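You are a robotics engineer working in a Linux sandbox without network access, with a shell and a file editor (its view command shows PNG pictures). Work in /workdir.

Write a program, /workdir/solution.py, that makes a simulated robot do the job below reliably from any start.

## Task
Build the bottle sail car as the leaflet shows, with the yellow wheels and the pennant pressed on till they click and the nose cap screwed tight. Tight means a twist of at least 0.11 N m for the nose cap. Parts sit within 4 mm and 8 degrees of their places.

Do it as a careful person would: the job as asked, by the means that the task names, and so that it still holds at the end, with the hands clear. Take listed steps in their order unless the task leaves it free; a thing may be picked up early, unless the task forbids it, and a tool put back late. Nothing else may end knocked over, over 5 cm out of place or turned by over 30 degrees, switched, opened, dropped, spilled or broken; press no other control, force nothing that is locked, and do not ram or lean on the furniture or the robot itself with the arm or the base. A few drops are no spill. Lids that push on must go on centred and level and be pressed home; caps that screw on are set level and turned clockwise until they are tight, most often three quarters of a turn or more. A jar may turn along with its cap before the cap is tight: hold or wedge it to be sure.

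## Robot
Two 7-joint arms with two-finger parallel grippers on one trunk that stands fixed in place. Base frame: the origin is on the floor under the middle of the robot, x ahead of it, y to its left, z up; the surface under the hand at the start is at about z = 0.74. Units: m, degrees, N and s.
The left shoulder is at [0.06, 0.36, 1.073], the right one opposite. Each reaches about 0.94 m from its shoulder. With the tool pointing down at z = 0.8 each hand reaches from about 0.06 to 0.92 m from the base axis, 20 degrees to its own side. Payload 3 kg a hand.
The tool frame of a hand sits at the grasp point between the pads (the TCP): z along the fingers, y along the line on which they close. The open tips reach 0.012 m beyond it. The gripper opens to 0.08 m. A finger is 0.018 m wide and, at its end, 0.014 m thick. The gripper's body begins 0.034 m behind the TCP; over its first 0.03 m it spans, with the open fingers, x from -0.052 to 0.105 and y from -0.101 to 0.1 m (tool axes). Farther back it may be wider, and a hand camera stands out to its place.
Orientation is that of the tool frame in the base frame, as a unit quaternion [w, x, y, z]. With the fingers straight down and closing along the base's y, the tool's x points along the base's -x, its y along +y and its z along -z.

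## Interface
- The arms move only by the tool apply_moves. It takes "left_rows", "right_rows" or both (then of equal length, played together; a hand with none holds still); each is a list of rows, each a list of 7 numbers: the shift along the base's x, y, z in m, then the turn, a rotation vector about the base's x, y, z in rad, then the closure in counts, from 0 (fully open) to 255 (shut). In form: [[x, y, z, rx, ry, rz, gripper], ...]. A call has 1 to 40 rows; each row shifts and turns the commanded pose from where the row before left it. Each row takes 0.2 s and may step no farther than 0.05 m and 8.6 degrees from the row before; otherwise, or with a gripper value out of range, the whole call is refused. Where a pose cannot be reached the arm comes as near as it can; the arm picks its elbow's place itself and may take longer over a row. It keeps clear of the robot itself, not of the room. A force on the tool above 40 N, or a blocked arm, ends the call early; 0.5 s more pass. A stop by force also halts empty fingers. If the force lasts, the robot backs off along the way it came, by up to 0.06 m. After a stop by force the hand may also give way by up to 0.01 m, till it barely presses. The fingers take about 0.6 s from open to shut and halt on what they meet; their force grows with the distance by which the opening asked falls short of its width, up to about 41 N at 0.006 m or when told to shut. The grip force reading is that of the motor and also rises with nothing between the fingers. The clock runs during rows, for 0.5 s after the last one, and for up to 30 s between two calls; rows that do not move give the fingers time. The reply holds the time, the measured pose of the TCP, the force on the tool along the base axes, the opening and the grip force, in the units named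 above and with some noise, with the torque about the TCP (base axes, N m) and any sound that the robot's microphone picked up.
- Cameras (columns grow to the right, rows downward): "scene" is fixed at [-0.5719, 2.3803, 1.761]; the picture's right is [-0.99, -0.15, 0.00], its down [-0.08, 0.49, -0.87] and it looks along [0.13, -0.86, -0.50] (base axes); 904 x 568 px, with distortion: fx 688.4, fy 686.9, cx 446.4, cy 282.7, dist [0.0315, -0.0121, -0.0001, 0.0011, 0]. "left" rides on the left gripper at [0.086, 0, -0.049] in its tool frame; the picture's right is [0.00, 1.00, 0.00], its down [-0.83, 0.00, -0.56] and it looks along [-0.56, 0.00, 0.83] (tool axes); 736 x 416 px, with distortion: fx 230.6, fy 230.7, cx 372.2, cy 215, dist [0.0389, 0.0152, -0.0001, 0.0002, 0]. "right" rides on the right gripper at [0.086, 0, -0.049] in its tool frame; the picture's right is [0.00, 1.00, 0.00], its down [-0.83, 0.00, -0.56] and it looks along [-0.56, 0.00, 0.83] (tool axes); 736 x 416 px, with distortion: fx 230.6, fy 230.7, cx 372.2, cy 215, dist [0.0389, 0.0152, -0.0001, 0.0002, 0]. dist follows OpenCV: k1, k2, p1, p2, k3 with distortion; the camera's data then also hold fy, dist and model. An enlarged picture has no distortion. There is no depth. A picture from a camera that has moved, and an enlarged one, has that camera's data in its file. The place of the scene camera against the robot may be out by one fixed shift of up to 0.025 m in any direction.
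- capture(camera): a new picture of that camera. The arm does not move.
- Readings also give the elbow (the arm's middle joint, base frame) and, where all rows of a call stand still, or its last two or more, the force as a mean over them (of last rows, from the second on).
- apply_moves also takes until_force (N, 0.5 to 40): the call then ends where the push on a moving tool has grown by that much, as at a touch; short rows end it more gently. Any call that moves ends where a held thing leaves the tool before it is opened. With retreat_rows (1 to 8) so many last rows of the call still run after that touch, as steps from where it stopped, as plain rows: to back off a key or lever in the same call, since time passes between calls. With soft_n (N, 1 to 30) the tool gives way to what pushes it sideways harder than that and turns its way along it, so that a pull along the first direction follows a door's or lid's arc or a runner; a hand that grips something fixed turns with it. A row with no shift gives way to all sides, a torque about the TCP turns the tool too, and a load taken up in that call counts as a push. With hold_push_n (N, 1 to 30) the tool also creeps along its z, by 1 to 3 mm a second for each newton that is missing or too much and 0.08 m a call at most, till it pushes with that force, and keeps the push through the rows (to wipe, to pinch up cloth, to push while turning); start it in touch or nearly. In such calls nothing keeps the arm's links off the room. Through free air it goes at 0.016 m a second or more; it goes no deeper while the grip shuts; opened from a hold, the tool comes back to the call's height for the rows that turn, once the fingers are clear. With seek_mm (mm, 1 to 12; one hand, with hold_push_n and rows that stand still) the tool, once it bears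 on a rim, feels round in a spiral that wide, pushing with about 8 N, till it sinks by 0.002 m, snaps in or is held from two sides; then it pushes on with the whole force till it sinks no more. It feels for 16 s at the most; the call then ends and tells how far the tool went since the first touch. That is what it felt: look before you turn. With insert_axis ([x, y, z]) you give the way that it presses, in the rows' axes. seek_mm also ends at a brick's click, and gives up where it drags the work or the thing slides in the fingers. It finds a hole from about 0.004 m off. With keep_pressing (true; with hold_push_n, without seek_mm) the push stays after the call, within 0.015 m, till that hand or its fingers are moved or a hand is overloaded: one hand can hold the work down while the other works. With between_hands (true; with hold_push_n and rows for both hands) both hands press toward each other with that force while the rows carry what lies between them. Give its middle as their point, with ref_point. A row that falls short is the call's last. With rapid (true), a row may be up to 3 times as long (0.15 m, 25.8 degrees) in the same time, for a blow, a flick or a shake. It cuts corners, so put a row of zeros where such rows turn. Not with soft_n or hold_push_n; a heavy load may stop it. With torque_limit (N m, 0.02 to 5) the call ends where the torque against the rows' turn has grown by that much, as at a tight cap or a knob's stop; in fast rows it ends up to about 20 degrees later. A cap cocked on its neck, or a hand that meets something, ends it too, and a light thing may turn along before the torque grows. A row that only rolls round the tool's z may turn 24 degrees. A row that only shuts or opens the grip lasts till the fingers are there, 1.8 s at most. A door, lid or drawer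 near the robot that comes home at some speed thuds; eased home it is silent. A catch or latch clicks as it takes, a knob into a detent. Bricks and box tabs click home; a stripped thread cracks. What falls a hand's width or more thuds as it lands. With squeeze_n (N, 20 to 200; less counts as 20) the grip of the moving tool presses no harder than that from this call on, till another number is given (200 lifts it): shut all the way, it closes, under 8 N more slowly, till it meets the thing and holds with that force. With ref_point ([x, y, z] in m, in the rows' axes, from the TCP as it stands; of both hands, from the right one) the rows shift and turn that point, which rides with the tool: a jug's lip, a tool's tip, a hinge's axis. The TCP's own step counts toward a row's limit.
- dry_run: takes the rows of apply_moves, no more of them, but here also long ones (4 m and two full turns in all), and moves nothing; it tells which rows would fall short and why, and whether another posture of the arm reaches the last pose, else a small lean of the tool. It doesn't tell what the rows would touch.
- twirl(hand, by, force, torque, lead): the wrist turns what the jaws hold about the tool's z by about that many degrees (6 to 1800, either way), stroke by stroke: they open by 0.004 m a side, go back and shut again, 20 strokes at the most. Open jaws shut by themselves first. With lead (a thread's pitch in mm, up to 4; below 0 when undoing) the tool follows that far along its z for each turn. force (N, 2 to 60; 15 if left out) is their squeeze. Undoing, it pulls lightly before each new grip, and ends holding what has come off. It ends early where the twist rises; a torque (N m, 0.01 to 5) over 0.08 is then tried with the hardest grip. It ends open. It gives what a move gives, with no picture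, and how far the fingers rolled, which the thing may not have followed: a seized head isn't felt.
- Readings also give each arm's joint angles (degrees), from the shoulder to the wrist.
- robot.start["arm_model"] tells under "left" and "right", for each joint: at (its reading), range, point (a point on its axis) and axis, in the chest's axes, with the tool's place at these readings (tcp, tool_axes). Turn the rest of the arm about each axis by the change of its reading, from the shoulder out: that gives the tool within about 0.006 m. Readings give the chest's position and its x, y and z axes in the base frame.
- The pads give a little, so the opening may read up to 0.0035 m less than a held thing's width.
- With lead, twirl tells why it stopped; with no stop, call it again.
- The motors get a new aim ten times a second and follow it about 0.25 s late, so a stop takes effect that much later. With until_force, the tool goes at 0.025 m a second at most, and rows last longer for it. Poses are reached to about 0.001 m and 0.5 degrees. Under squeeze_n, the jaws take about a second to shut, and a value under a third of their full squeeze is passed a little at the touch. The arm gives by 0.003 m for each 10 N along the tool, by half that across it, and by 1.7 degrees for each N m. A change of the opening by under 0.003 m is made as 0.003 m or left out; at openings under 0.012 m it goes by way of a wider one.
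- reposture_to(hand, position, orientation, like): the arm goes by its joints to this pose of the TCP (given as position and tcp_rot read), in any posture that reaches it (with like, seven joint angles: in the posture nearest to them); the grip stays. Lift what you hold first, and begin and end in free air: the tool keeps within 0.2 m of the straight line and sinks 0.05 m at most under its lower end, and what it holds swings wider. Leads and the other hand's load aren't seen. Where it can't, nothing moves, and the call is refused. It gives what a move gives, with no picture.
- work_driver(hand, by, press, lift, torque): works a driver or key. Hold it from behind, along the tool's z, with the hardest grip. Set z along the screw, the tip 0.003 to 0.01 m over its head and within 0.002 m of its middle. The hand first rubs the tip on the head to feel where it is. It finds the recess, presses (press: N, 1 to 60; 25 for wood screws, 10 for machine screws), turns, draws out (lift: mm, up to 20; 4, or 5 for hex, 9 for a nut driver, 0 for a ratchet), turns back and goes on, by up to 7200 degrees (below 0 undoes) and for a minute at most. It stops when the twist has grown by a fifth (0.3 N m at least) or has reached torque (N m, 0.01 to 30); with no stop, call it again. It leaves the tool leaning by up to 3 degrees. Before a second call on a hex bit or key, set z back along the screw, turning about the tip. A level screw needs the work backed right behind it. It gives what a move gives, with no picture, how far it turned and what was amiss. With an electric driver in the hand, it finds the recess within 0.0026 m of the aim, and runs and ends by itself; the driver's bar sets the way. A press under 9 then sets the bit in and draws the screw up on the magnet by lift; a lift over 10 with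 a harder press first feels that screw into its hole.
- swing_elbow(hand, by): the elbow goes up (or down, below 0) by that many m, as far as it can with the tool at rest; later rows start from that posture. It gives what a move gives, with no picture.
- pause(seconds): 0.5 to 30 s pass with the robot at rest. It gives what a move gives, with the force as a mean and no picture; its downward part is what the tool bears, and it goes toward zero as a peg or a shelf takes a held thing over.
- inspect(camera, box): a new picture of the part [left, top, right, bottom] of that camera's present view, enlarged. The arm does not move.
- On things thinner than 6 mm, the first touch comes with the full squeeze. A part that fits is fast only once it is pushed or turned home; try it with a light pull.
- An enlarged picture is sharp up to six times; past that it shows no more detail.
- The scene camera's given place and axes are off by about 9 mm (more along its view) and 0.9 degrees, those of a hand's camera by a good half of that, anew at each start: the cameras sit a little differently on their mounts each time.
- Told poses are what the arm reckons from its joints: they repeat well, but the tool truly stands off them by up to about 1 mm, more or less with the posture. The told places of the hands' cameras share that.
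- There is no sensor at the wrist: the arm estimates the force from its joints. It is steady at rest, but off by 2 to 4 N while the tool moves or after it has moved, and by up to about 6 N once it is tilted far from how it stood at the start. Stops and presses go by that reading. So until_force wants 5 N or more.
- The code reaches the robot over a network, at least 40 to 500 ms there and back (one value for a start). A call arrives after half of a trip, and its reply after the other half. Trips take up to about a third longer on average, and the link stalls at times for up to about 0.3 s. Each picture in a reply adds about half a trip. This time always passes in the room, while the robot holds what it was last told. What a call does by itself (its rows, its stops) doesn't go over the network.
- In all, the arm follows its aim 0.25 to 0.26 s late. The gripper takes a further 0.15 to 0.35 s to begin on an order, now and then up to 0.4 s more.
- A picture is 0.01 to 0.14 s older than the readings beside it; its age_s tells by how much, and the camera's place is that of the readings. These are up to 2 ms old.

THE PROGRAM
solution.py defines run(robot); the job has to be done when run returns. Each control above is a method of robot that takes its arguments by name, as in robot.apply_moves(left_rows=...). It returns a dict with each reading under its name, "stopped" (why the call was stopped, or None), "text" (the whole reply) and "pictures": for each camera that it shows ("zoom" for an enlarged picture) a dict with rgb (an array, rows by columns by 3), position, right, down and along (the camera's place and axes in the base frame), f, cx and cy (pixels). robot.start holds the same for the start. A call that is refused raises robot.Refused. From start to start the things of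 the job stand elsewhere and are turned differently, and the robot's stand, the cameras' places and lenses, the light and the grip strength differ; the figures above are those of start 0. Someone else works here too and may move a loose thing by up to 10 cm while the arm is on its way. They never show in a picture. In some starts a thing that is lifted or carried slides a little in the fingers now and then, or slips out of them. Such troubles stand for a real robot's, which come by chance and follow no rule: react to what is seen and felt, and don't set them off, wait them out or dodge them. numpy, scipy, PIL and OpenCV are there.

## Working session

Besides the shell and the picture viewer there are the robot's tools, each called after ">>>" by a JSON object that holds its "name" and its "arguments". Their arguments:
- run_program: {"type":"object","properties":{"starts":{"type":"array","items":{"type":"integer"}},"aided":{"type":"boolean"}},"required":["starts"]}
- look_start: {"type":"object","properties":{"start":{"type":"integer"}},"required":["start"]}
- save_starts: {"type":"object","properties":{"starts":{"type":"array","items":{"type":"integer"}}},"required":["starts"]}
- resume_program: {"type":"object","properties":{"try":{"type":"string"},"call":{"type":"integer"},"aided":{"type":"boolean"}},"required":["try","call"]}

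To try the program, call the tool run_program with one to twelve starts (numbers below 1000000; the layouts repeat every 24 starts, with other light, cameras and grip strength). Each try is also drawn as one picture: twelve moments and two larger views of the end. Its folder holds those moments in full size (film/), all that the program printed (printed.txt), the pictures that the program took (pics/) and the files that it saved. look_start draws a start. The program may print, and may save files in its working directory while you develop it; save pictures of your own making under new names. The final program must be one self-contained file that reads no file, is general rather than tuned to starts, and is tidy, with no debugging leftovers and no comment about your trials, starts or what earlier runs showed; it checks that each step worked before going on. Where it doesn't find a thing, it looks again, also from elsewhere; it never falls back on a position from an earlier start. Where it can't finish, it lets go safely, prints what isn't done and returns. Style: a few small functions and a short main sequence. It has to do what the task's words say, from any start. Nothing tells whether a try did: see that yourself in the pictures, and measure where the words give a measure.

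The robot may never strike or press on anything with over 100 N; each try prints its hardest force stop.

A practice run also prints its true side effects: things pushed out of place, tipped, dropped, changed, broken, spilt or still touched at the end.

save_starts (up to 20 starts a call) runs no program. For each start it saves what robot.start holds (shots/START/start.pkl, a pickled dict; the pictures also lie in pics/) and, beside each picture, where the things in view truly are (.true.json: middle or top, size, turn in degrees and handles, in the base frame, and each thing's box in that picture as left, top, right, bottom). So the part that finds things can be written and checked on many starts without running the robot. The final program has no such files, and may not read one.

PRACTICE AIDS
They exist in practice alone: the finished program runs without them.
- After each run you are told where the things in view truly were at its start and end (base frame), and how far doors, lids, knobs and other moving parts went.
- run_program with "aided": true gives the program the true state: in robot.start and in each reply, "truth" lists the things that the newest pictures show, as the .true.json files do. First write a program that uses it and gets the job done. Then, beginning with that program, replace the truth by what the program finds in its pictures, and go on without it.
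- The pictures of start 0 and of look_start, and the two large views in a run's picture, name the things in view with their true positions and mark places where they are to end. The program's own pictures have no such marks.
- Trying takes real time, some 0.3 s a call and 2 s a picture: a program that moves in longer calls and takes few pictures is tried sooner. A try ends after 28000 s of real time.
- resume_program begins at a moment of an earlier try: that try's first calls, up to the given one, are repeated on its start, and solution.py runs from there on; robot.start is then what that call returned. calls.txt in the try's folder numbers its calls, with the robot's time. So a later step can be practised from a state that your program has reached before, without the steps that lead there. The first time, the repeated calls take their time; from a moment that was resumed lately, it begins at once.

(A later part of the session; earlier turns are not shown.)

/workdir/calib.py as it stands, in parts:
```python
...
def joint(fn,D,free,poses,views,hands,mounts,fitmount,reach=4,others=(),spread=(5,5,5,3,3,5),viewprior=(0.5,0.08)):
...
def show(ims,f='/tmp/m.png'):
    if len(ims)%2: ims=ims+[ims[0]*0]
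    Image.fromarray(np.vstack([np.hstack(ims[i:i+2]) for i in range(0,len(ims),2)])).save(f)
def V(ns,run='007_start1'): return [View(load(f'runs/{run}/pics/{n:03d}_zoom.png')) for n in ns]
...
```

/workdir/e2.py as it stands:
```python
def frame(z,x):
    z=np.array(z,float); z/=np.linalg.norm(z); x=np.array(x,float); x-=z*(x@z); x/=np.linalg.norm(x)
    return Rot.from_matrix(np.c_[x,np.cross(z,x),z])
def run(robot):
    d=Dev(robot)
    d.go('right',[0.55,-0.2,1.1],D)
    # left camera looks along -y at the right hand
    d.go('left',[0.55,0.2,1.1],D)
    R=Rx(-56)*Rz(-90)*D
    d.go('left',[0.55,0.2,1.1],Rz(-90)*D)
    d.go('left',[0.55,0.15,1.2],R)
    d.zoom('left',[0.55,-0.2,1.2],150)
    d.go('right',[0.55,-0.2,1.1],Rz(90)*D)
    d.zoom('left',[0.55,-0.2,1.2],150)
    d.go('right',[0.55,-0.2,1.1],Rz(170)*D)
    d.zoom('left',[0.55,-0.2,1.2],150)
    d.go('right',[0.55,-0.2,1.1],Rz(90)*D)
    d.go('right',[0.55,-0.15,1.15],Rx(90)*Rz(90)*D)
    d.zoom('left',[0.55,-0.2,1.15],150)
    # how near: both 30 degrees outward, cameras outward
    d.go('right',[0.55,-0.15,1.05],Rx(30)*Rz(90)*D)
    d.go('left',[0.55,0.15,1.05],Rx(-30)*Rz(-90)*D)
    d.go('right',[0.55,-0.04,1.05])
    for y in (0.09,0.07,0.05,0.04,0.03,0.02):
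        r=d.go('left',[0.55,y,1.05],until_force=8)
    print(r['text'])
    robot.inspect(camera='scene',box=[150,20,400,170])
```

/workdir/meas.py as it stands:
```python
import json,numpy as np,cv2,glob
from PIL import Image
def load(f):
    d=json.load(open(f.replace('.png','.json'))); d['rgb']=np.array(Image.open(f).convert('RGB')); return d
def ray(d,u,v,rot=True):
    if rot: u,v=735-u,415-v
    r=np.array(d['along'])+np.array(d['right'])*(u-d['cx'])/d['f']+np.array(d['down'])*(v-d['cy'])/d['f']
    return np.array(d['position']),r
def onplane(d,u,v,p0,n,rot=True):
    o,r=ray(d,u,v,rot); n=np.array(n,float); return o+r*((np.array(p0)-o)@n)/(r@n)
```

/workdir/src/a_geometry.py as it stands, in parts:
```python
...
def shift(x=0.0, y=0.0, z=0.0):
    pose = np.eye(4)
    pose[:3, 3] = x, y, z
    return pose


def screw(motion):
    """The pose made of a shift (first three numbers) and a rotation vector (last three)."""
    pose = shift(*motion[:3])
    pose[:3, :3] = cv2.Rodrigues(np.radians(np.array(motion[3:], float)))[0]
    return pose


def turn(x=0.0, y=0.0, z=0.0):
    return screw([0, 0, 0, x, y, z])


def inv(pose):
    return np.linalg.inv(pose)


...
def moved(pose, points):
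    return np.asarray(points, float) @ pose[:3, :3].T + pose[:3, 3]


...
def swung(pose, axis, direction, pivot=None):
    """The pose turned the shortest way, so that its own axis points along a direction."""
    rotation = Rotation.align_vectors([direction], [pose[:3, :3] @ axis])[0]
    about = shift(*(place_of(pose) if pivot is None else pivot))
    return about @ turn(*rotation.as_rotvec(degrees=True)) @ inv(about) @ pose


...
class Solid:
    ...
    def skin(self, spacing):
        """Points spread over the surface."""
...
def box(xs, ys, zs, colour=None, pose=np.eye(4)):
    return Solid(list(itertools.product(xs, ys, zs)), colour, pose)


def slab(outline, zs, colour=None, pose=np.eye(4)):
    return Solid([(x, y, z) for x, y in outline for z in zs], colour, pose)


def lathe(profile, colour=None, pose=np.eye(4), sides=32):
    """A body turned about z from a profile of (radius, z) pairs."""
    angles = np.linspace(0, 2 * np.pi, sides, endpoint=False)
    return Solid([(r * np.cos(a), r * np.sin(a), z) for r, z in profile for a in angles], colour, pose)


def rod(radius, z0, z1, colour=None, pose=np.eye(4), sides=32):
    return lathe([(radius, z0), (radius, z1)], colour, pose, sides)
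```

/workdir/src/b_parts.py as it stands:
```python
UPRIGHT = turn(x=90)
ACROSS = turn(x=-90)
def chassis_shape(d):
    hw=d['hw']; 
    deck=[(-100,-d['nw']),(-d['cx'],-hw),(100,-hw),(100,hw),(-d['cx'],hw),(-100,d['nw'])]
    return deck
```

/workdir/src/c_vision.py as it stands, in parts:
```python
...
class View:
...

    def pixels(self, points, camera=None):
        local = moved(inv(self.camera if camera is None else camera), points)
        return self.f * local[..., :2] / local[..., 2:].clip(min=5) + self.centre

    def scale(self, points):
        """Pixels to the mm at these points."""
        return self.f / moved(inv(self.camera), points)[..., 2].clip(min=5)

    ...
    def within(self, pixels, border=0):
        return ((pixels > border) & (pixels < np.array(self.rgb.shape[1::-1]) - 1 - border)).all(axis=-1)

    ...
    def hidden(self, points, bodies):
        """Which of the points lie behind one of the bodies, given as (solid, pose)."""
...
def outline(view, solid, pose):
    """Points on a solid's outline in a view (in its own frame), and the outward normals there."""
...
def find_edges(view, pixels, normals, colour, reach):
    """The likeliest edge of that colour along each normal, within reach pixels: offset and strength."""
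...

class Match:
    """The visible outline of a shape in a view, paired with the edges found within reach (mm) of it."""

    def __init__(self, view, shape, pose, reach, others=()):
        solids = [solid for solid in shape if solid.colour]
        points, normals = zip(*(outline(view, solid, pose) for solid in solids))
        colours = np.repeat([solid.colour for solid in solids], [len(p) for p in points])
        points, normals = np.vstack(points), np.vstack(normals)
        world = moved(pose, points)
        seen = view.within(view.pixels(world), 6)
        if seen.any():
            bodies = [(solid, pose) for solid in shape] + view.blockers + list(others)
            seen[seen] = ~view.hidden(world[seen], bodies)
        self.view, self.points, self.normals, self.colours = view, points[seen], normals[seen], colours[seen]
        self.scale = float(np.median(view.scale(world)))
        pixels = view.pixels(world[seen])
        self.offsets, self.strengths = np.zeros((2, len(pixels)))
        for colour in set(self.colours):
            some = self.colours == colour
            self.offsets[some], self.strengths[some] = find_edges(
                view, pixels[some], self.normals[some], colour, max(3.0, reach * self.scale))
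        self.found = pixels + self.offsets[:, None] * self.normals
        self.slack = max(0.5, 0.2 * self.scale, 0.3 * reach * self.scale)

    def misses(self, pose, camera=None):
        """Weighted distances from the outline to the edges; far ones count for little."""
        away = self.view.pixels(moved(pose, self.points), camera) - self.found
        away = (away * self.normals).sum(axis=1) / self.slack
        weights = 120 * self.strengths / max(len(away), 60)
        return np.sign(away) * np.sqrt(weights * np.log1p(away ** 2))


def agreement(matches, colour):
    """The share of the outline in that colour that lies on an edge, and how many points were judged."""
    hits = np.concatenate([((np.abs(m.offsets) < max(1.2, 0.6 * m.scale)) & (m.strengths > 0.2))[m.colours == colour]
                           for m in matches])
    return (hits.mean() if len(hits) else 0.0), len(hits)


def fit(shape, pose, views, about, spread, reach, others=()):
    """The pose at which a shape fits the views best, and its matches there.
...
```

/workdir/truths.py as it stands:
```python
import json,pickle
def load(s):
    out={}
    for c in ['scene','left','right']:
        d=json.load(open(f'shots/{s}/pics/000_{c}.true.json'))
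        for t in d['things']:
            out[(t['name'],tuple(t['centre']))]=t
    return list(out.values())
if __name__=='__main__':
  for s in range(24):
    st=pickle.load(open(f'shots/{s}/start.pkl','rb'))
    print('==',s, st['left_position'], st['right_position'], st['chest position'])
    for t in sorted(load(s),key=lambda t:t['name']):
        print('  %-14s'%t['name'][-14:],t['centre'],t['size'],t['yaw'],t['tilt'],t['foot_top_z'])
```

View /tmp/m.png

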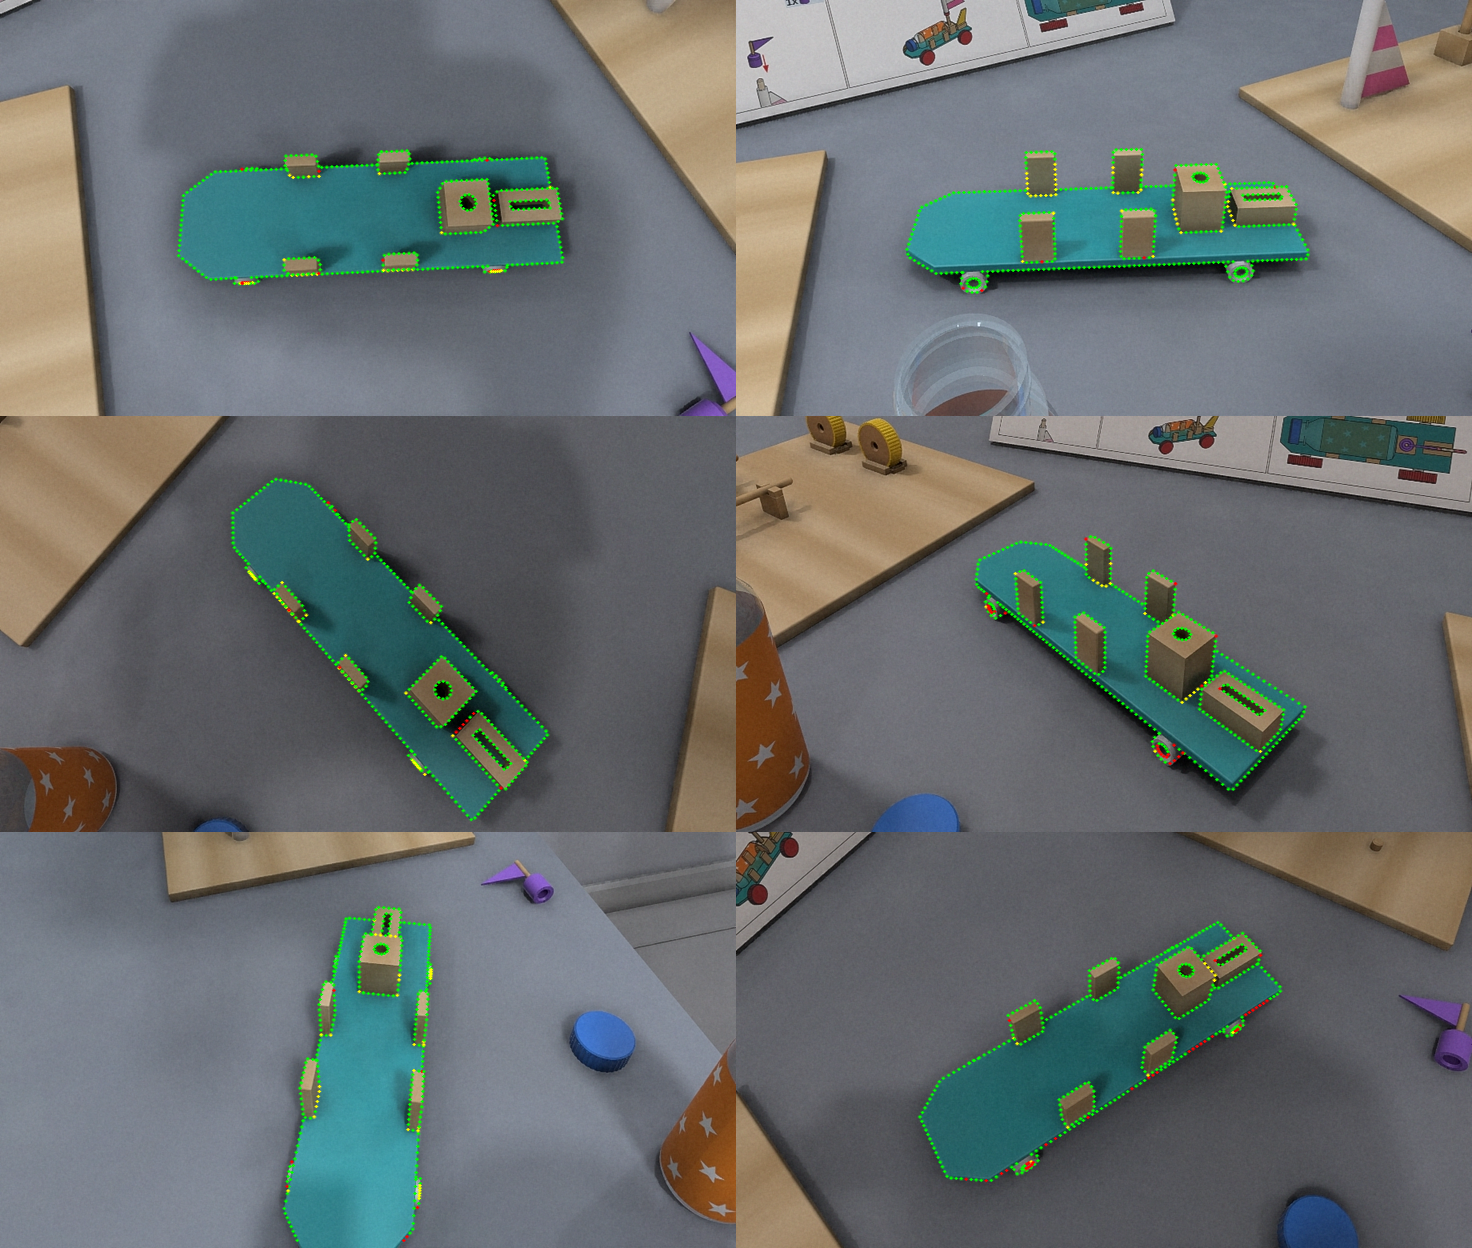

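```bash
cd /workdir && cat > calib2.py <<'EOF'
exec(open('calib.py').read().split("if __name__")[0])
import sys
M=pickle.load(open('/tmp/M.pkl','rb'))
UP=turn(x=90)
def axle(d): return [lathe([(d['r']-d['c'],-d['w']),(d['r'],-d['w']+d['c']),(d['r'],0)],'red'),lathe([(d['s'],0),(d['s'],d['l']-d['k']),(d['s']-d['k2'],d['l'])],'wood')]
def wheel(d): return [lathe([(d['r']-d['c'],d['w']),(d['r'],d['w']-d['c']),(d['r'],0)],'yellow'),rod(d['k'],-.05,0,'wood'),rod(d['h'],-.1,-.05,'dark',shift(z=0))]
def fin(d): return [slab([(d['a'],0),(d['b'],0),(d['c'],d['h']),(d['d'],d['h'])],(-d['t'],d['t']),'yellow',UP),box((-d['bl'],d['bl']),(-d['bw'],d['bw']),(d['bz0'],d['bz1']),'wood')]
def sail(d):
    S=[rod(d['r'],0,d['l'],'white'),rod(d['i'],d['l'],d['l']+.05,'dark')]
    z=np.linspace(d['z0'],d['z1'],5); x=np.linspace(d['x0'],d['x1'],5)
    for k in range(4): S.append(slab([(d['r']-.3,z[k]),(x[k],z[k]),(x[k+1],z[k+1]),(d['r']-.3,z[k+1])],(-d['t'],d['t']),['pink','white'][k%2],UP))
    return S
def mast(d): return [lathe([(d['r'],0),(d['r'],d['l']-1),(d['r']-d['c'],d['l'])],'wood'),rod(d['cr'],d['c0'],d['c1'],'red'),box((-d['b'],d['b']),(-d['b'],d['b']),(0,d['bz']),'wood')]
def pennant(d): return [lathe([(d['r'],0),(d['r'],d['h0']),(d['r1'],d['h1'])],'purple'),rod(d['s'],d['h1'],d['l'],'wood'),slab([(d['f'],d['f0']),(d['fx'],d['fz']),(d['f'],d['f1'])],(-d['t'],d['t']),'purple',UP)]
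def cap(d): return [lathe([(d['r'],0),(d['r'],d['h']-d['c']),(d['r']-d['c'],d['h'])],'blue')]
def bottle(d): return [rod(d['r'],d['z0'],d['z1'],'orange'),rod(d['fr'],d['f0'],d['f0']+1.5,'bright'),rod(d['nr'],d['f0']+1.5,d['l'],'bright')]
R=turn(z=-98)@turn(x=-90)
out=[]
def go(fn,D,free,P,ns,h,**k):
    vs=V(ns); print(fn.__name__)
    d,P,_,ims=joint(fn,D,[],P,vs,[h]*len(vs),M,False,reach=5,viewprior=(.1,.02),**k)
    d,P,_,ims=joint(fn,D,free or list(D),P,vs,[h]*len(vs),M,False,reach=2,viewprior=(.3,.04),**k); out.extend(ims)
w=sys.argv[1]
if 'a' in w: go(axle,dict(r=21,c=1,w=12,s=3,l=72,k=1.5,k2=1),None,[shift(688,356,770)@R@shift(z=-30),shift(677,282,770)@R@shift(z=-30)],[43,46,48,52],'left')
if 'w' in w: go(wheel,dict(r=21,c=1,w=12,k=19,h=3),None,[shift(810,340,770)@R@shift(z=-6),shift(799,266,770)@R@shift(z=-6)],[46,54,57,60],'left')
if 'f' in w: go(fin,dict(a=-13,b=16,c=29,d=14,h=38,t=2,bl=15.5,bw=8,bz0=-12,bz1=-.5),None,[shift(623,-356,761)@turn(z=-87)@shift(-7.5)],[72,74,84,24],'right')
if 's' in w: go(sail,dict(r=6.35,l=92,i=4.3,z0=6,z1=81,x0=66.5,x1=10,t=1.2),None,[shift(733,-253,749)@turn(z=-87)@shift(-30)],[76,79,81,84,86],'right')
if 'm' in w: go(mast,dict(r=3.65,l=175,c=.8,cr=7.25,c0=58,c1=66,b=11,bz=26),None,[shift(752,-371,749)@turn(z=-87)],[81,84,86],'right')
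if 'p' in w: go(pennant,dict(r=8,h0=15,r1=5.5,h1=18,s=2,l=40,f=2,f0=23,f1=38,fx=33,fz=30,t=1),None,[shift(543,-118,745)@turn(z=3)@turn(y=15)@turn(x=90)@shift(-13,0,-20)],[88,91,13],'right',spread=(5,5,5,8,8,8))
if 'c' in w: go(cap,dict(r=16,h=13,c=1),None,[shift(555,21,740)],[13,16,68],'left')
if 'b' in w: go(bottle,dict(r=22,z0=6,z1=88,fr=16,f0=108,nr=13,l=125),None,[shift(547,100,740)],[63,65,13,16,11,6],'left')
show(out,f'/tmp/m{w}.png')
EOF
(python calib2.py aw > /tmp/o1 2>&1; python calib2.py cb >> /tmp/o1 2>&1) & (python calib2.py fs >/tmp/o2 2>&1; python calib2.py mp >>/tmp/o2 2>&1); wait; cat /tmp/o1 /tmp/o2
```

```text
axle
{}
pose [658.47 359.4  770.42 -66.97  74.2  -77.1 ]
pose [647.69 285.05 770.43 -65.79  74.76 -76.15]
view corr [0.03 0.03 0.09 0.01 0.   0.  ]
{'r': 21.06, 'c': 1.05, 'w': 11.91, 's': 3.03, 'l': 72.21, 'k': 1.2, 'k2': 1.27}
pose [658.42 359.4  770.29 -67.91  73.64 -77.94]
pose [647.64 285.01 770.3  -65.83  74.69 -76.18]
view corr [0.03 0.1  0.32 0.01 0.01 0.01]
wheel
{}
pose [804.34 339.84 770.69 -66.71  74.3  -76.97]
pose [793.46 265.53 770.76 -66.39  74.5  -76.81]
view corr [0.1  0.24 0.06 0.06 0.02 0.01]
{'r': 20.99, 'c': 0.72, 'w': 11.91, 'k': 18.99, 'h': 2.62}
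pose [804.33 339.89 770.71 -68.39  73.48 -78.38]
pose [793.48 265.57 770.73 -66.05  74.76 -76.36]
view corr [0.13 0.4  0.17 0.05 0.02 0.02]
cap
{}
pose [ 5.5540e+02  2.0440e+01  7.4061e+02 -4.5000e-01  1.7500e+00  1.0600e+00]
view corr [0.03 0.05 0.03 0.01 0.   0.01]
{'r': 16.3, 'h': 12.94, 'c': 1.06}
pose [ 5.5553e+02  2.0600e+01  7.4048e+02  8.0000e-02 -2.7000e-01  8.5000e-01]
view corr [0.1  0.1  0.08 0.01 0.01 0.  ]
bottle
{}
pose [ 5.4731e+02  9.7540e+01  7.4173e+02 -1.5900e+00 -6.3000e-01 -1.1000e+00]
view corr [0.03 0.11 0.07 0.03 0.01 0.  ]
{'r': 21.96, 'z0': 7.98, 'z1': 87.15, 'fr': 16.62, 'f0': 106.27, 'nr': 12.72, 'l': 125.22}
pose [ 5.4701e+02  9.9000e+01  7.4066e+02 -2.6000e-01 -2.5000e-01 -1.6000e+00]
view corr [0.22 0.19 0.19 0.02 0.03 0.01]
fin
{}
pose [ 623.24 -347.97  761.01    1.08    0.96  -87.12]
view corr [0.03 0.04 0.03 0.01 0.01 0.  ]
{'a': -12.93, 'b': 16.37, 'c': 30.62, 'd': 15.09, 'h': 38.16, 't': 1.95, 'bl': 16.54, 'bw': 8.9, 'bz0': -11.92, 'bz1': -0.1}
pose [ 6.2331e+02 -3.4757e+02  7.6056e+02  2.5000e-01 -6.0000e-02 -8.7160e+01]
view corr [0.07 0.14 0.07 0.02 0.01 0.  ]
sail
{}
pose [ 732.46 -222.3   748.1     1.12    1.56  -87.48]
view corr [0.13 0.15 0.02 0.04 0.02 0.01]
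{'r': 6.74, 'l': 92.16, 'i': 4.27, 'z0': 3.9, 'z1': 80.15, 'x0': 66.12, 'x1': 11.34, 't': 1.04}
pose [ 732.6  -222.55  749.23    1.39    1.21  -87.27]
view corr [0.18 0.19 0.09 0.03 0.01 0.03]
mast
{}
pose [ 755.19 -371.96  750.45    0.77   -1.29  -87.44]
view corr [0.03 0.03 0.01 0.01 0.01 0.  ]
{'r': 3.91, 'l': 174.28, 'c': 0.83, 'cr': 7.28, 'c0': 59.02, 'c1': 66.32, 'b': 11.0, 'bz': 24.94}
pose [ 7.5501e+02 -3.7202e+02  7.4984e+02  6.0000e-01 -1.2100e+00 -8.7750e+01]
view corr [0.1  0.17 0.02 0.02 0.01 0.  ]
pennant
{}
pose [530.1  -98.57 747.55  89.2   13.7   -8.63]
view corr [0.08 0.12 0.05 0.02 0.01 0.01]
{'r': 8.11, 'h0': 15.23, 'r1': 5.14, 'h1': 18.37, 's': 2.14, 'l': 40.39, 'f': 2.5, 'f0': 23.48, 'f1': 39.39, 'fx': 34.16, 'fz': 31.62, 't': 0.91}
pose [530.26 -97.73 746.03  89.32  11.73  -6.17]
view corr [0.44 0.38 0.06 0.05 0.03 0.02]
```

```bash
cd /workdir && python - <<'EOF'
from PIL import Image
a=Image.open('/tmp/mfs.png');b=Image.open('/tmp/mmp.png');c=Image.open('/tmp/mcb.png');d=Image.open('/tmp/maw.png')
def t(im,i): return im.crop((736*(i%2),416*(i//2),736*(i%2+1),416*(i//2+1)))
L=[t(a,1),t(a,6),t(b,0),t(b,3),t(b,4),t(c,3),t(d,2),t(d,5)]
W=Image.new('RGB',(1472,416*4))
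for i,m in enumerate(L): W.paste(m,(736*(i%2),416*(i//2)))
W.save('/tmp/m.png')
EOF
```

```text
(no output)
```

View /tmp/m.png

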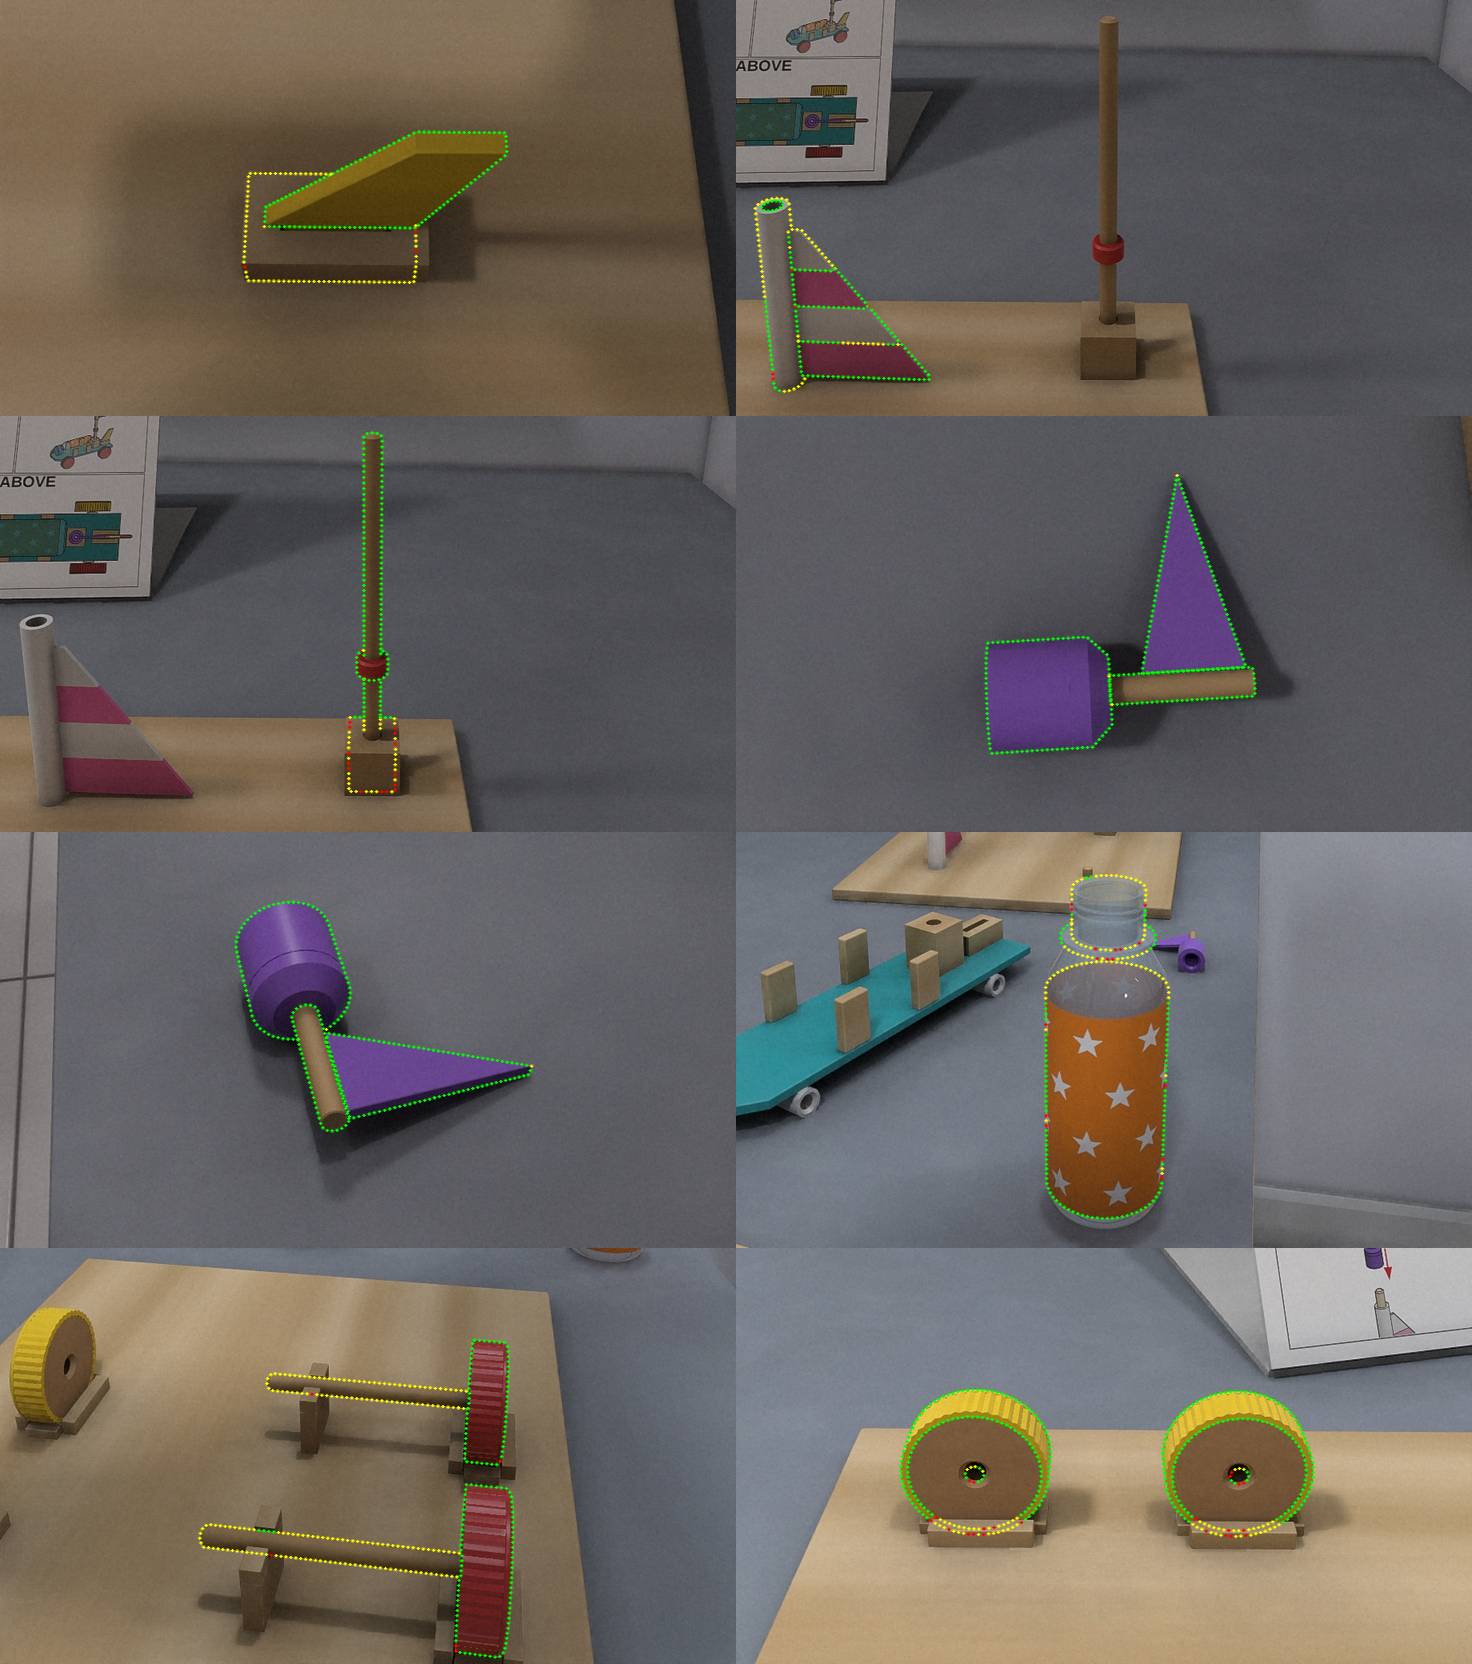

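```bash
cd /workdir
python - <<'EOF'
import pickle,numpy as np
from truths import load
for s in range(24):
    st=pickle.load(open(f'shots/{s}/start.pkl','rb'))
    T={t['name']:t for t in load(s)}
    g=lambda n:(T[n]['centre'],T[n]['yaw']) if n in T else None
    print(s,st['chest position'],T['car chassis']['foot_top_z'],g('car chassis'),g('leaflet'),st['left_position'],st['right_position'])
print(st['arm_model']['left']); print(st.keys())
EOF
```

```text
0 [0.0, 0.0001, 1.0732] [0.74, 0.783] ([0.608, 0.142, 0.762], -125.0) None [0.5055, 0.2294, 0.9969] [0.5354, -0.2215, 1.0397]
1 [0.0001, -0.0001, 1.0731] [0.74, 0.783] ([0.685, 0.002, 0.762], -112.0) ([1.009, 0.022, 0.873], -84.0) [0.6498, 0.1944, 0.9953] [0.4956, -0.2945, 1.0122]
2 [-0.0001, 0.0, 1.073] [0.74, 0.783] ([0.679, 0.097, 0.762], -82.0) None [0.5974, 0.2133, 1.0887] [0.4869, -0.1624, 1.0387]
3 [0.0002, -0.0001, 1.073] [0.74, 0.783] ([0.753, 0.017, 0.762], -70.0) None [0.573, 0.1624, 0.9985] [0.5447, -0.2941, 1.0358]
4 [-0.0001, -0.0001, 1.073] [0.74, 0.783] ([0.743, -0.05, 0.762], -87.0) None [0.5992, 0.1788, 0.9973] [0.5574, -0.3166, 1.0079]
5 [0.0001, -0.0001, 1.0729] [0.74, 0.783] ([0.724, 0.04, 0.762], -76.0) None [0.3674, 0.6458, 1.0425] [0.5301, -0.2061, 1.07]
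6 [-0.0001, 0.0, 1.0729] [0.74, 0.783] ([0.662, 0.045, 0.762], -94.0) None [0.5703, 0.1895, 1.0805] [0.5773, -0.3314, 0.9946]
7 [-0.0, 0.0, 1.0729] [0.74, 0.783] ([0.765, 0.064, 0.762], -65.0) None [0.5419, 0.1932, 1.067] [0.5491, -0.2104, 1.037]
8 [0.0001, 0.0002, 1.0729] [0.74, 0.783] ([0.719, 0.123, 0.762], -82.0) None [0.4635, 0.2673, 1.0183] [0.6204, -0.2063, 1.0113]
9 [0.0, 0.0, 1.0729] [0.74, 0.783] ([0.67, -0.028, 0.762], -85.0) None [0.5727, 0.2388, 1.0143] [0.5142, -0.2721, 1.021]
10 [0.0, 0.0002, 1.073] [0.74, 0.783] ([0.64, 0.056, 0.762], -124.0) ([0.934, 0.068, 0.873], -93.0) [0.6448, 0.267, 1.0314] [0.5145, -0.1987, 1.0936]
11 [-0.0, -0.0, 1.0731] [0.74, 0.783] ([0.722, 0.019, 0.762], -73.0) None [0.6571, 0.1618, 1.0644] [0.4957, -0.3061, 1.0497]
12 [0.0, 0.0, 1.0728] [0.74, 0.783] ([0.678, 0.037, 0.762], -73.0) None [0.607, 0.2832, 1.0676] [0.4687, -0.2894, 1.0988]
13 [0.0001, 0.0001, 1.073] [0.74, 0.783] ([0.708, -0.011, 0.762], -83.0) None [0.5177, 0.1234, 1.0357] [0.5375, -0.2365, 1.0956]
14 [-0.0, 0.0001, 1.073] [0.74, 0.783] ([0.746, 0.095, 0.762], -64.0) None [0.543, 0.1932, 1.0785] [0.4984, -0.2052, 1.027]
15 [0.0001, -0.0001, 1.0731] [0.74, 0.783] ([0.771, 0.105, 0.762], -78.0) None [0.5077, 0.2086, 1.0694] [0.4903, -0.1988, 1.0395]
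16 [0.0001, -0.0002, 1.073] [0.74, 0.783] ([0.615, 0.144, 0.762], -94.0) None [0.5789, 0.3318, 1.0088] [0.5209, -0.1293, 1.043]
17 [-0.0001, -0.0001, 1.073] [0.74, 0.783] ([0.68, 0.072, 0.762], -120.0) None [0.4776, 0.21, 1.0909] [0.511, -0.2152, 1.0539]
18 [0.0, -0.0001, 1.073] [0.74, 0.783] ([0.733, 0.088, 0.762], -75.0) None [0.5293, 0.2912, 1.0331] [0.6614, -0.228, 1.0724]
19 [0.0001, 0.0, 1.0729] [0.74, 0.783] ([0.775, 0.047, 0.762], -89.0) None [0.4932, 0.2124, 1.0939] [0.5939, -0.2688, 1.0634]
20 [0.0001, 0.0001, 1.073] [0.74, 0.783] ([0.682, 0.087, 0.762], -64.0) None [0.5706, 0.1737, 1.0134] [0.5836, -0.3332, 1.0448]
21 [0.0002, 0.0, 1.073] [0.74, 0.783] ([0.791, 0.091, 0.762], -89.0) None [0.4945, 0.1986, 1.0427] [0.5601, -0.1603, 1.0703]
22 [0.0, -0.0, 1.0731] [0.74, 0.783] ([0.717, -0.02, 0.762], -93.0) None [0.4917, 0.1856, 1.0776] [0.5079, -0.3184, 1.0732]
23 [0.0001, 0.0001, 1.073] [0.74, 0.783] ([0.686, -0.016, 0.762], -98.0) None [0.5597, 0.1963, 1.0455] [0.5426, -0.227, 1.0421]
{'at': [13.31, -2.13, 4.8, 125.07, 0.22, 57.06, 17.94], 'range': [[-164.0, 164.0], [-99.0, 99.0], [-164.0, 164.0], [6.0, 174.0], [-164.0, 164.0], [-33.0, 179.0], [-209.0, 119.0]], 'point': [[0.06, 0.36, 0.0], [0.06, 0.36, 0.0], [0.0485, 0.3627, 0.3158], [0.1269, 0.3371, 0.3188], [0.476, 0.2234, 0.1793], [0.476, 0.2234, 0.1793], [0.5597, 0.1962, 0.0723]], 'axis': [[0.0, 0.0, -1.0], [0.2302, 0.9732, 0.0], [0.0362, -0.0086, -0.9993], [0.3108, 0.9505, 0.0031], [-0.7982, 0.2592, 0.5438], [0.3088, 0.9511, -0.0001], [0.0001, 0.0001, 1.0]], 'slides': [False, False, False, False, False, False, False], 'tcp': [0.5597, 0.1962, -0.0277], 'tool_axes': [[-1.0, 0.0008, 0.0001], [0.0008, 1.0, -0.0001], [-0.0001, -0.0001, -1.0]]}
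dict_keys(['stopped', 'text', 't', 'left_position', 'left_tcp_rot', 'left_ft_force', 'left_torque', 'left_width', 'left_grasp_force', 'left_joint angles', 'left_elbow', 'right_position', 'right_tcp_rot', 'right_ft_force', 'right_torque', 'right_width', 'right_grasp_force', 'right_joint angles', 'right_elbow', 'chest position', 'chest axes', 'pictures', 'arm_model'])
```

```bash
cd /workdir && cat > src/b_parts.py <<'EOF'


# ---------------------------------------------------------------- parts

TABLE = 740.0
UPRIGHT = turn(x=90)


class Kind:
    """What is known of a part in advance, in its own frame.

    shape    its solids; colour is the one it is looked for by
    rests    the directions that may point up when it lies somewhere
    pinches  where it can be gripped: middle, direction of closing, width
    stand    the direction that points up in its holder on a parts board, and that holder
    spins    whether it is round about its z
    """

    def __init__(self, name, colour, shape, rests, pinches=(), stand=None, spins=False):
        self.name, self.colour, self.shape, self.rests = name, colour, shape, rests
        self.pinches, self.stand, self.spins = pinches, stand, spins
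        self.corners = np.vstack([solid.corners for solid in shape])
        self.middle = (self.corners.min(axis=0) + self.corners.max(axis=0)) / 2
        self.radius = np.linalg.norm(self.corners - self.middle, axis=1).max()
        self.skin = np.vstack([solid.skin(max(2.5, self.radius / 22)) for solid in shape])

    def resting(self, up, yaw, place):
        """The pose in which it rests with its middle above a place."""
        pose = turn(z=yaw) @ swung(np.eye(4), up, Z)
        return shift(*(place - np.r_[moved(pose, self.middle)[:2], moved(pose, self.corners)[:, 2].min()])) @ pose


def chassis_shape():
    deck = [(x, side * y) for x, y in ((-100, 15.8), (-84, 27.8), (99.8, 27.8)) for side in (-1, 1)]
    shape = [slab(deck, (5.2, 10), "teal"),
             box((38, 60), (-11, 11), (10, 36.1), "wood"), rod(4, 36.1, 36.2, "dark", shift(49)),
             box((68, 99), (-8, 8), (10, 22.1), "wood"), box((73.3, 93.7), (-2.2, 2.2), (22.1, 22.2), "dark")]
    for x, side in itertools.product((-34, 14), (-1, 1)):
        shape.append(box((x - 7.8, x + 7.8), (22.7 * side, 27.7 * side), (10, 35.8), "wood"))
    return shape + [rod(6.2, -30, 30, "bright", shift(x) @ UPRIGHT, 16) for x in (-66, 66)]


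def sail_shape():
    stripes = [slab([(6.4, z), (69 - 0.72 * z, z), (55.3 - 0.72 * z, z + 19), (6.4, z + 19)], (-1, 1), colour, UPRIGHT)
               for z, colour in ((4, "pink"), (23, "white"), (42, "pink"), (61, "white"))]
    return stripes + [rod(6.6, 0, 92, "white"), rod(4.3, 92, 92.1, "dark")]


def tyre(colour):
    return lathe([(21, 0), (21, 11), (20, 12)], colour)


POCKET = [box((15, 21), (-19, 19), (-6, 18))]
CHASSIS = Kind("chassis", "teal", chassis_shape(), [Z, (0, 0.2, 1), (0, -0.2, 1), Y, -Y, -Z],
               [((49, 0, 27), X, 22), ((49, 0, 27), Y, 22), ((-34, 0, 27), Y, 56), ((14, 0, 27), Y, 56),
                ((-10, 25, 28), X, 64), ((-10, -25, 28), X, 64)])
AXLE = Kind("axle", "red", [tyre("red"), lathe([(3, 0), (3, -71), (1.8, -72)], "wood", sides=16)],
            [(-1, 0, 0.26), -Z], [((0, 0, 6), Y, 42)],
            stand=(-X, POCKET + [box((-2, 21), (-13, 13), (-59, -51))]), spins=True)
WHEEL = Kind("yellow wheel", "yellow", [tyre("yellow"), rod(19, -0.1, 0, "wood")],
             [Z, -Z, -X], [((0, 0, 6), Y, 42)], stand=(-X, POCKET), spins=True)
BOTTLE = Kind("bottle", "orange",
              [rod(22, 8, 87.5, "orange"), lathe([(18, 0), (21.5, 4), (21.5, 8)]), lathe([(21.5, 87.5), (12.5, 106)]),
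               rod(16.5, 106, 108, "bright"), rod(12.7, 108, 125, "bright")],
              [Z, -X], [((0, 0, 117), Y, 25), ((0, 0, 47), Y, 44)], spins=True)
CAP = Kind("cap", "blue", [lathe([(16.2, 0), (16.2, 12), (15.2, 13)], "blue")],
           [Z, -Z, -X], [((0, 0, 7), Y, 32)], spins=True)
FIN = Kind("fin", "yellow",
           [slab([(-13.3, 0), (16, 0), (30.3, 38), (14.7, 38)], (-2, 2), "yellow", UPRIGHT),
            box((-9.8, 9.8), (-2, 2), (-12, 0), "yellow")],
           [Y, -Y], [((17, 0, 26), Y, 4), ((11, 0, 19), (0.88, 0, -0.47), 22)],
           stand=(Z, [box((-17.5, 17.5), (-9, 9), (-12, 0))]))
MAST = Kind("mast", "red", [lathe([(3.8, 0), (3.8, 174), (3, 175)], "wood", sides=16), rod(7.3, 59, 66.5, "red")],
            [(-1, 0, 0.06), (-1, 0, -0.03)], [((0, 0, 160), Y, 7.6), ((0, 0, 90), Y, 7.6)],
            stand=(Z, [rod(17, 0, 26, sides=8)]), spins=True)
SAIL = Kind("sail", "pink", sail_shape(), [(-0.09, 1, 0), (-0.09, -1, 0)],
            [((0, 0, 80), Y, 13), ((0, 0, 90), X, 13)], stand=(Z, [rod(4, 0, 26, sides=8)]))
PENNANT = Kind("pennant", "purple",
               [lathe([(8, 0), (8, 15), (5, 18)], "purple"), rod(2, 18, 40, "wood", sides=16),
                slab([(2.3, 23.2), (34, 31.3), (2.3, 39.2)], (-1, 1), "purple", UPRIGHT)],
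               [(-0.2, 1, 0), (-0.2, -1, 0), X, Z], [((0, 0, 9), X, 16), ((0, 0, 9), Y, 16)])
BOARD = Kind("parts board", "wood", [box((-125, 125), (-120, 120), (0, 9), "wood")], [Z])
LEAFLET = Kind("leaflet", "paper",
               [slab([(0, 2), (2, 0), (136, 264), (133, 265)], (-210, 210), "paper", UPRIGHT)], [Z])

# Where the parts belong on the chassis (x aft, y to the yellow side, z up), in the leaflet's order.
SEATS = {"front axle": shift(-66, -30.5) @ turn(x=90), "rear axle": shift(66, -30.5) @ turn(x=90),
         "front wheel": shift(-66, 31) @ turn(x=-90), "rear wheel": shift(66, 31) @ turn(x=-90),
         "bottle": shift(37, 0, 32) @ turn(y=-90), "cap": shift(-77, 0, 32) @ turn(y=-90),
         "fin": shift(83.5, 0, 22), "mast": shift(49, 0, 10), "sail": shift(49, 0, 76.5),
         "pennant": shift(49, 0, 172)}


class Thing:
    """A part in the room. It may ride on a carrier: a hand or another part."""

    def __init__(self, kind, pose):
        self.kind, self.carrier, self.offset = kind, None, pose

    @property
    def pose(self):
        return self.offset if self.carrier is None else self.carrier.pose @ self.offset

    @pose.setter
    def pose(self, pose):
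        self.offset = pose if self.carrier is None else inv(self.carrier.pose) @ pose

    @property
    def middle(self):
        return moved(self.pose, self.kind.middle)

    def ride(self, carrier):
        pose = self.pose
        self.carrier = carrier
        self.pose = pose

    def rides(self, carrier):
        return self.carrier is carrier or isinstance(self.carrier, Thing) and self.carrier.rides(carrier)

    def bodies(self):
        return [(solid, self.pose) for solid in self.kind.shape]
EOF
python - <<'EOF'
import re
s=open('/workdir/src/c_vision.py').read()
i=s.index('class Match:')
s=s[:i]+'''class Match:
    """The visible outline of a thing in a view, paired with the edges found within reach (mm) of it."""

    def __init__(self, view, thing, reach, bodies):
        solids, pose = [solid for solid in thing.kind.shape if solid.colour], thing.pose
        points, normals = zip(*(outline(view, solid, pose) for solid in solids))
        colours = np.repeat([solid.colour for solid in solids], [len(p) for p in points])
        points, normals = np.vstack(points), np.vstack(normals)
        world = moved(pose, points)
        seen = view.within(view.pixels(world), 6)
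        if seen.any():
            seen[seen] = ~view.hidden(world[seen], view.blockers + bodies)
        self.view, self.thing = view, thing
        self.points, self.normals, self.colours = points[seen], normals[seen], colours[seen]
        self.scale = float(np.median(view.scale(world)))
        pixels = view.pixels(world[seen])
        self.offsets, self.strengths = np.zeros((2, len(pixels)))
        for colour in set(self.colours):
            some = self.colours == colour
            self.offsets[some], self.strengths[some] = find_edges(
                view, pixels[some], self.normals[some], colour, max(3.0, reach * self.scale))
        self.found = pixels + self.offsets[:, None] * self.normals
        self.slack = max(0.5, 0.2 * self.scale, 0.3 * reach * self.scale)

    def misses(self):
        """Weighted distances from the outline to the edges; far ones count for little."""
        away = self.view.pixels(moved(self.thing.pose, self.points)) - self.found
        away = (away * self.normals).sum(axis=1) / self.slack
        weights = 120 * self.strengths / max(len(away), 60)
        return np.sign(away) * np.sqrt(weights * np.log1p(away ** 2))

    def hits(self):
        """For each point of the outline in the thing's main colour: does it lie on an edge?"""
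        on_edge = (np.abs(self.offsets) < max(1.2, 0.6 * self.scale)) & (self.strengths > 0.2)
        return on_edge[self.colours == self.thing.kind.colour]


def fit(doubts, views, scene, reach, loose=(), play=np.zeros(6)):
    """Moves things to where they fit the views best, and tells for each how much of its outline agrees.

    doubts gives for each thing a frame, and by how much it may be off along and about that frame's axes.
    The cameras of the loose views may all be off by one same motion, of about the size of play.
    """
    starts, cameras = [thing.pose for thing in doubts], [view.camera for view in loose]

    def misses(guess, matches=()):
        motions = guess.reshape(-1, 6)
        for (thing, (about, spread)), start, motion in zip(doubts.items(), starts, motions):
            thing.pose = about @ screw(motion * spread) @ inv(about) @ start
        for view, camera in zip(loose, cameras):
            view.camera = camera @ screw(motions[-1] * play)
        return np.concatenate([guess] + [match.misses() for match in matches])

    guess = np.zeros(6 * (len(doubts) + bool(loose)))
    for share in (1, 1, 0.6, 0.35, 0.2, 0.1, 0):
        bodies = [body for thing in {*scene, *doubts} for body in thing.bodies()]
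        matches = [Match(view, thing, max(1.0, reach * share), bodies) for view in views for thing in doubts]
        if share:
            guess = least_squares(misses, guess, args=(matches,), max_nfev=8).x
            misses(guess)
    hits = [np.concatenate([match.hits() for match in matches if match.thing is thing]) for thing in doubts]
    return [each.sum() / max(len(each), 15) for each in hits]
'''
s=s.replace('''    def pixels(self, points, camera=None):
        local = moved(inv(self.camera if camera is None else camera), points)''','''    def pixels(self, points):
        local = moved(inv(self.camera), points)''')
open('/workdir/src/c_vision.py','w').write(s)
EOF
mkdir -p old && cp calib.py calib2.py dims1.py e1.py e2.py e3.py devlib.py old/ && rm calib.py calib2.py dims1.py e1.py e2.py e3.py; ls runs/007_start1/film | head -30
```

```text
00_0s.png
01_13s.png
02_34s.png
03_50s.png
04_65s.png
05_84s.png
06_95s.png
07_111s.png
08_127s.png
09_142s.png
10_160s.png
11_176s.png
```

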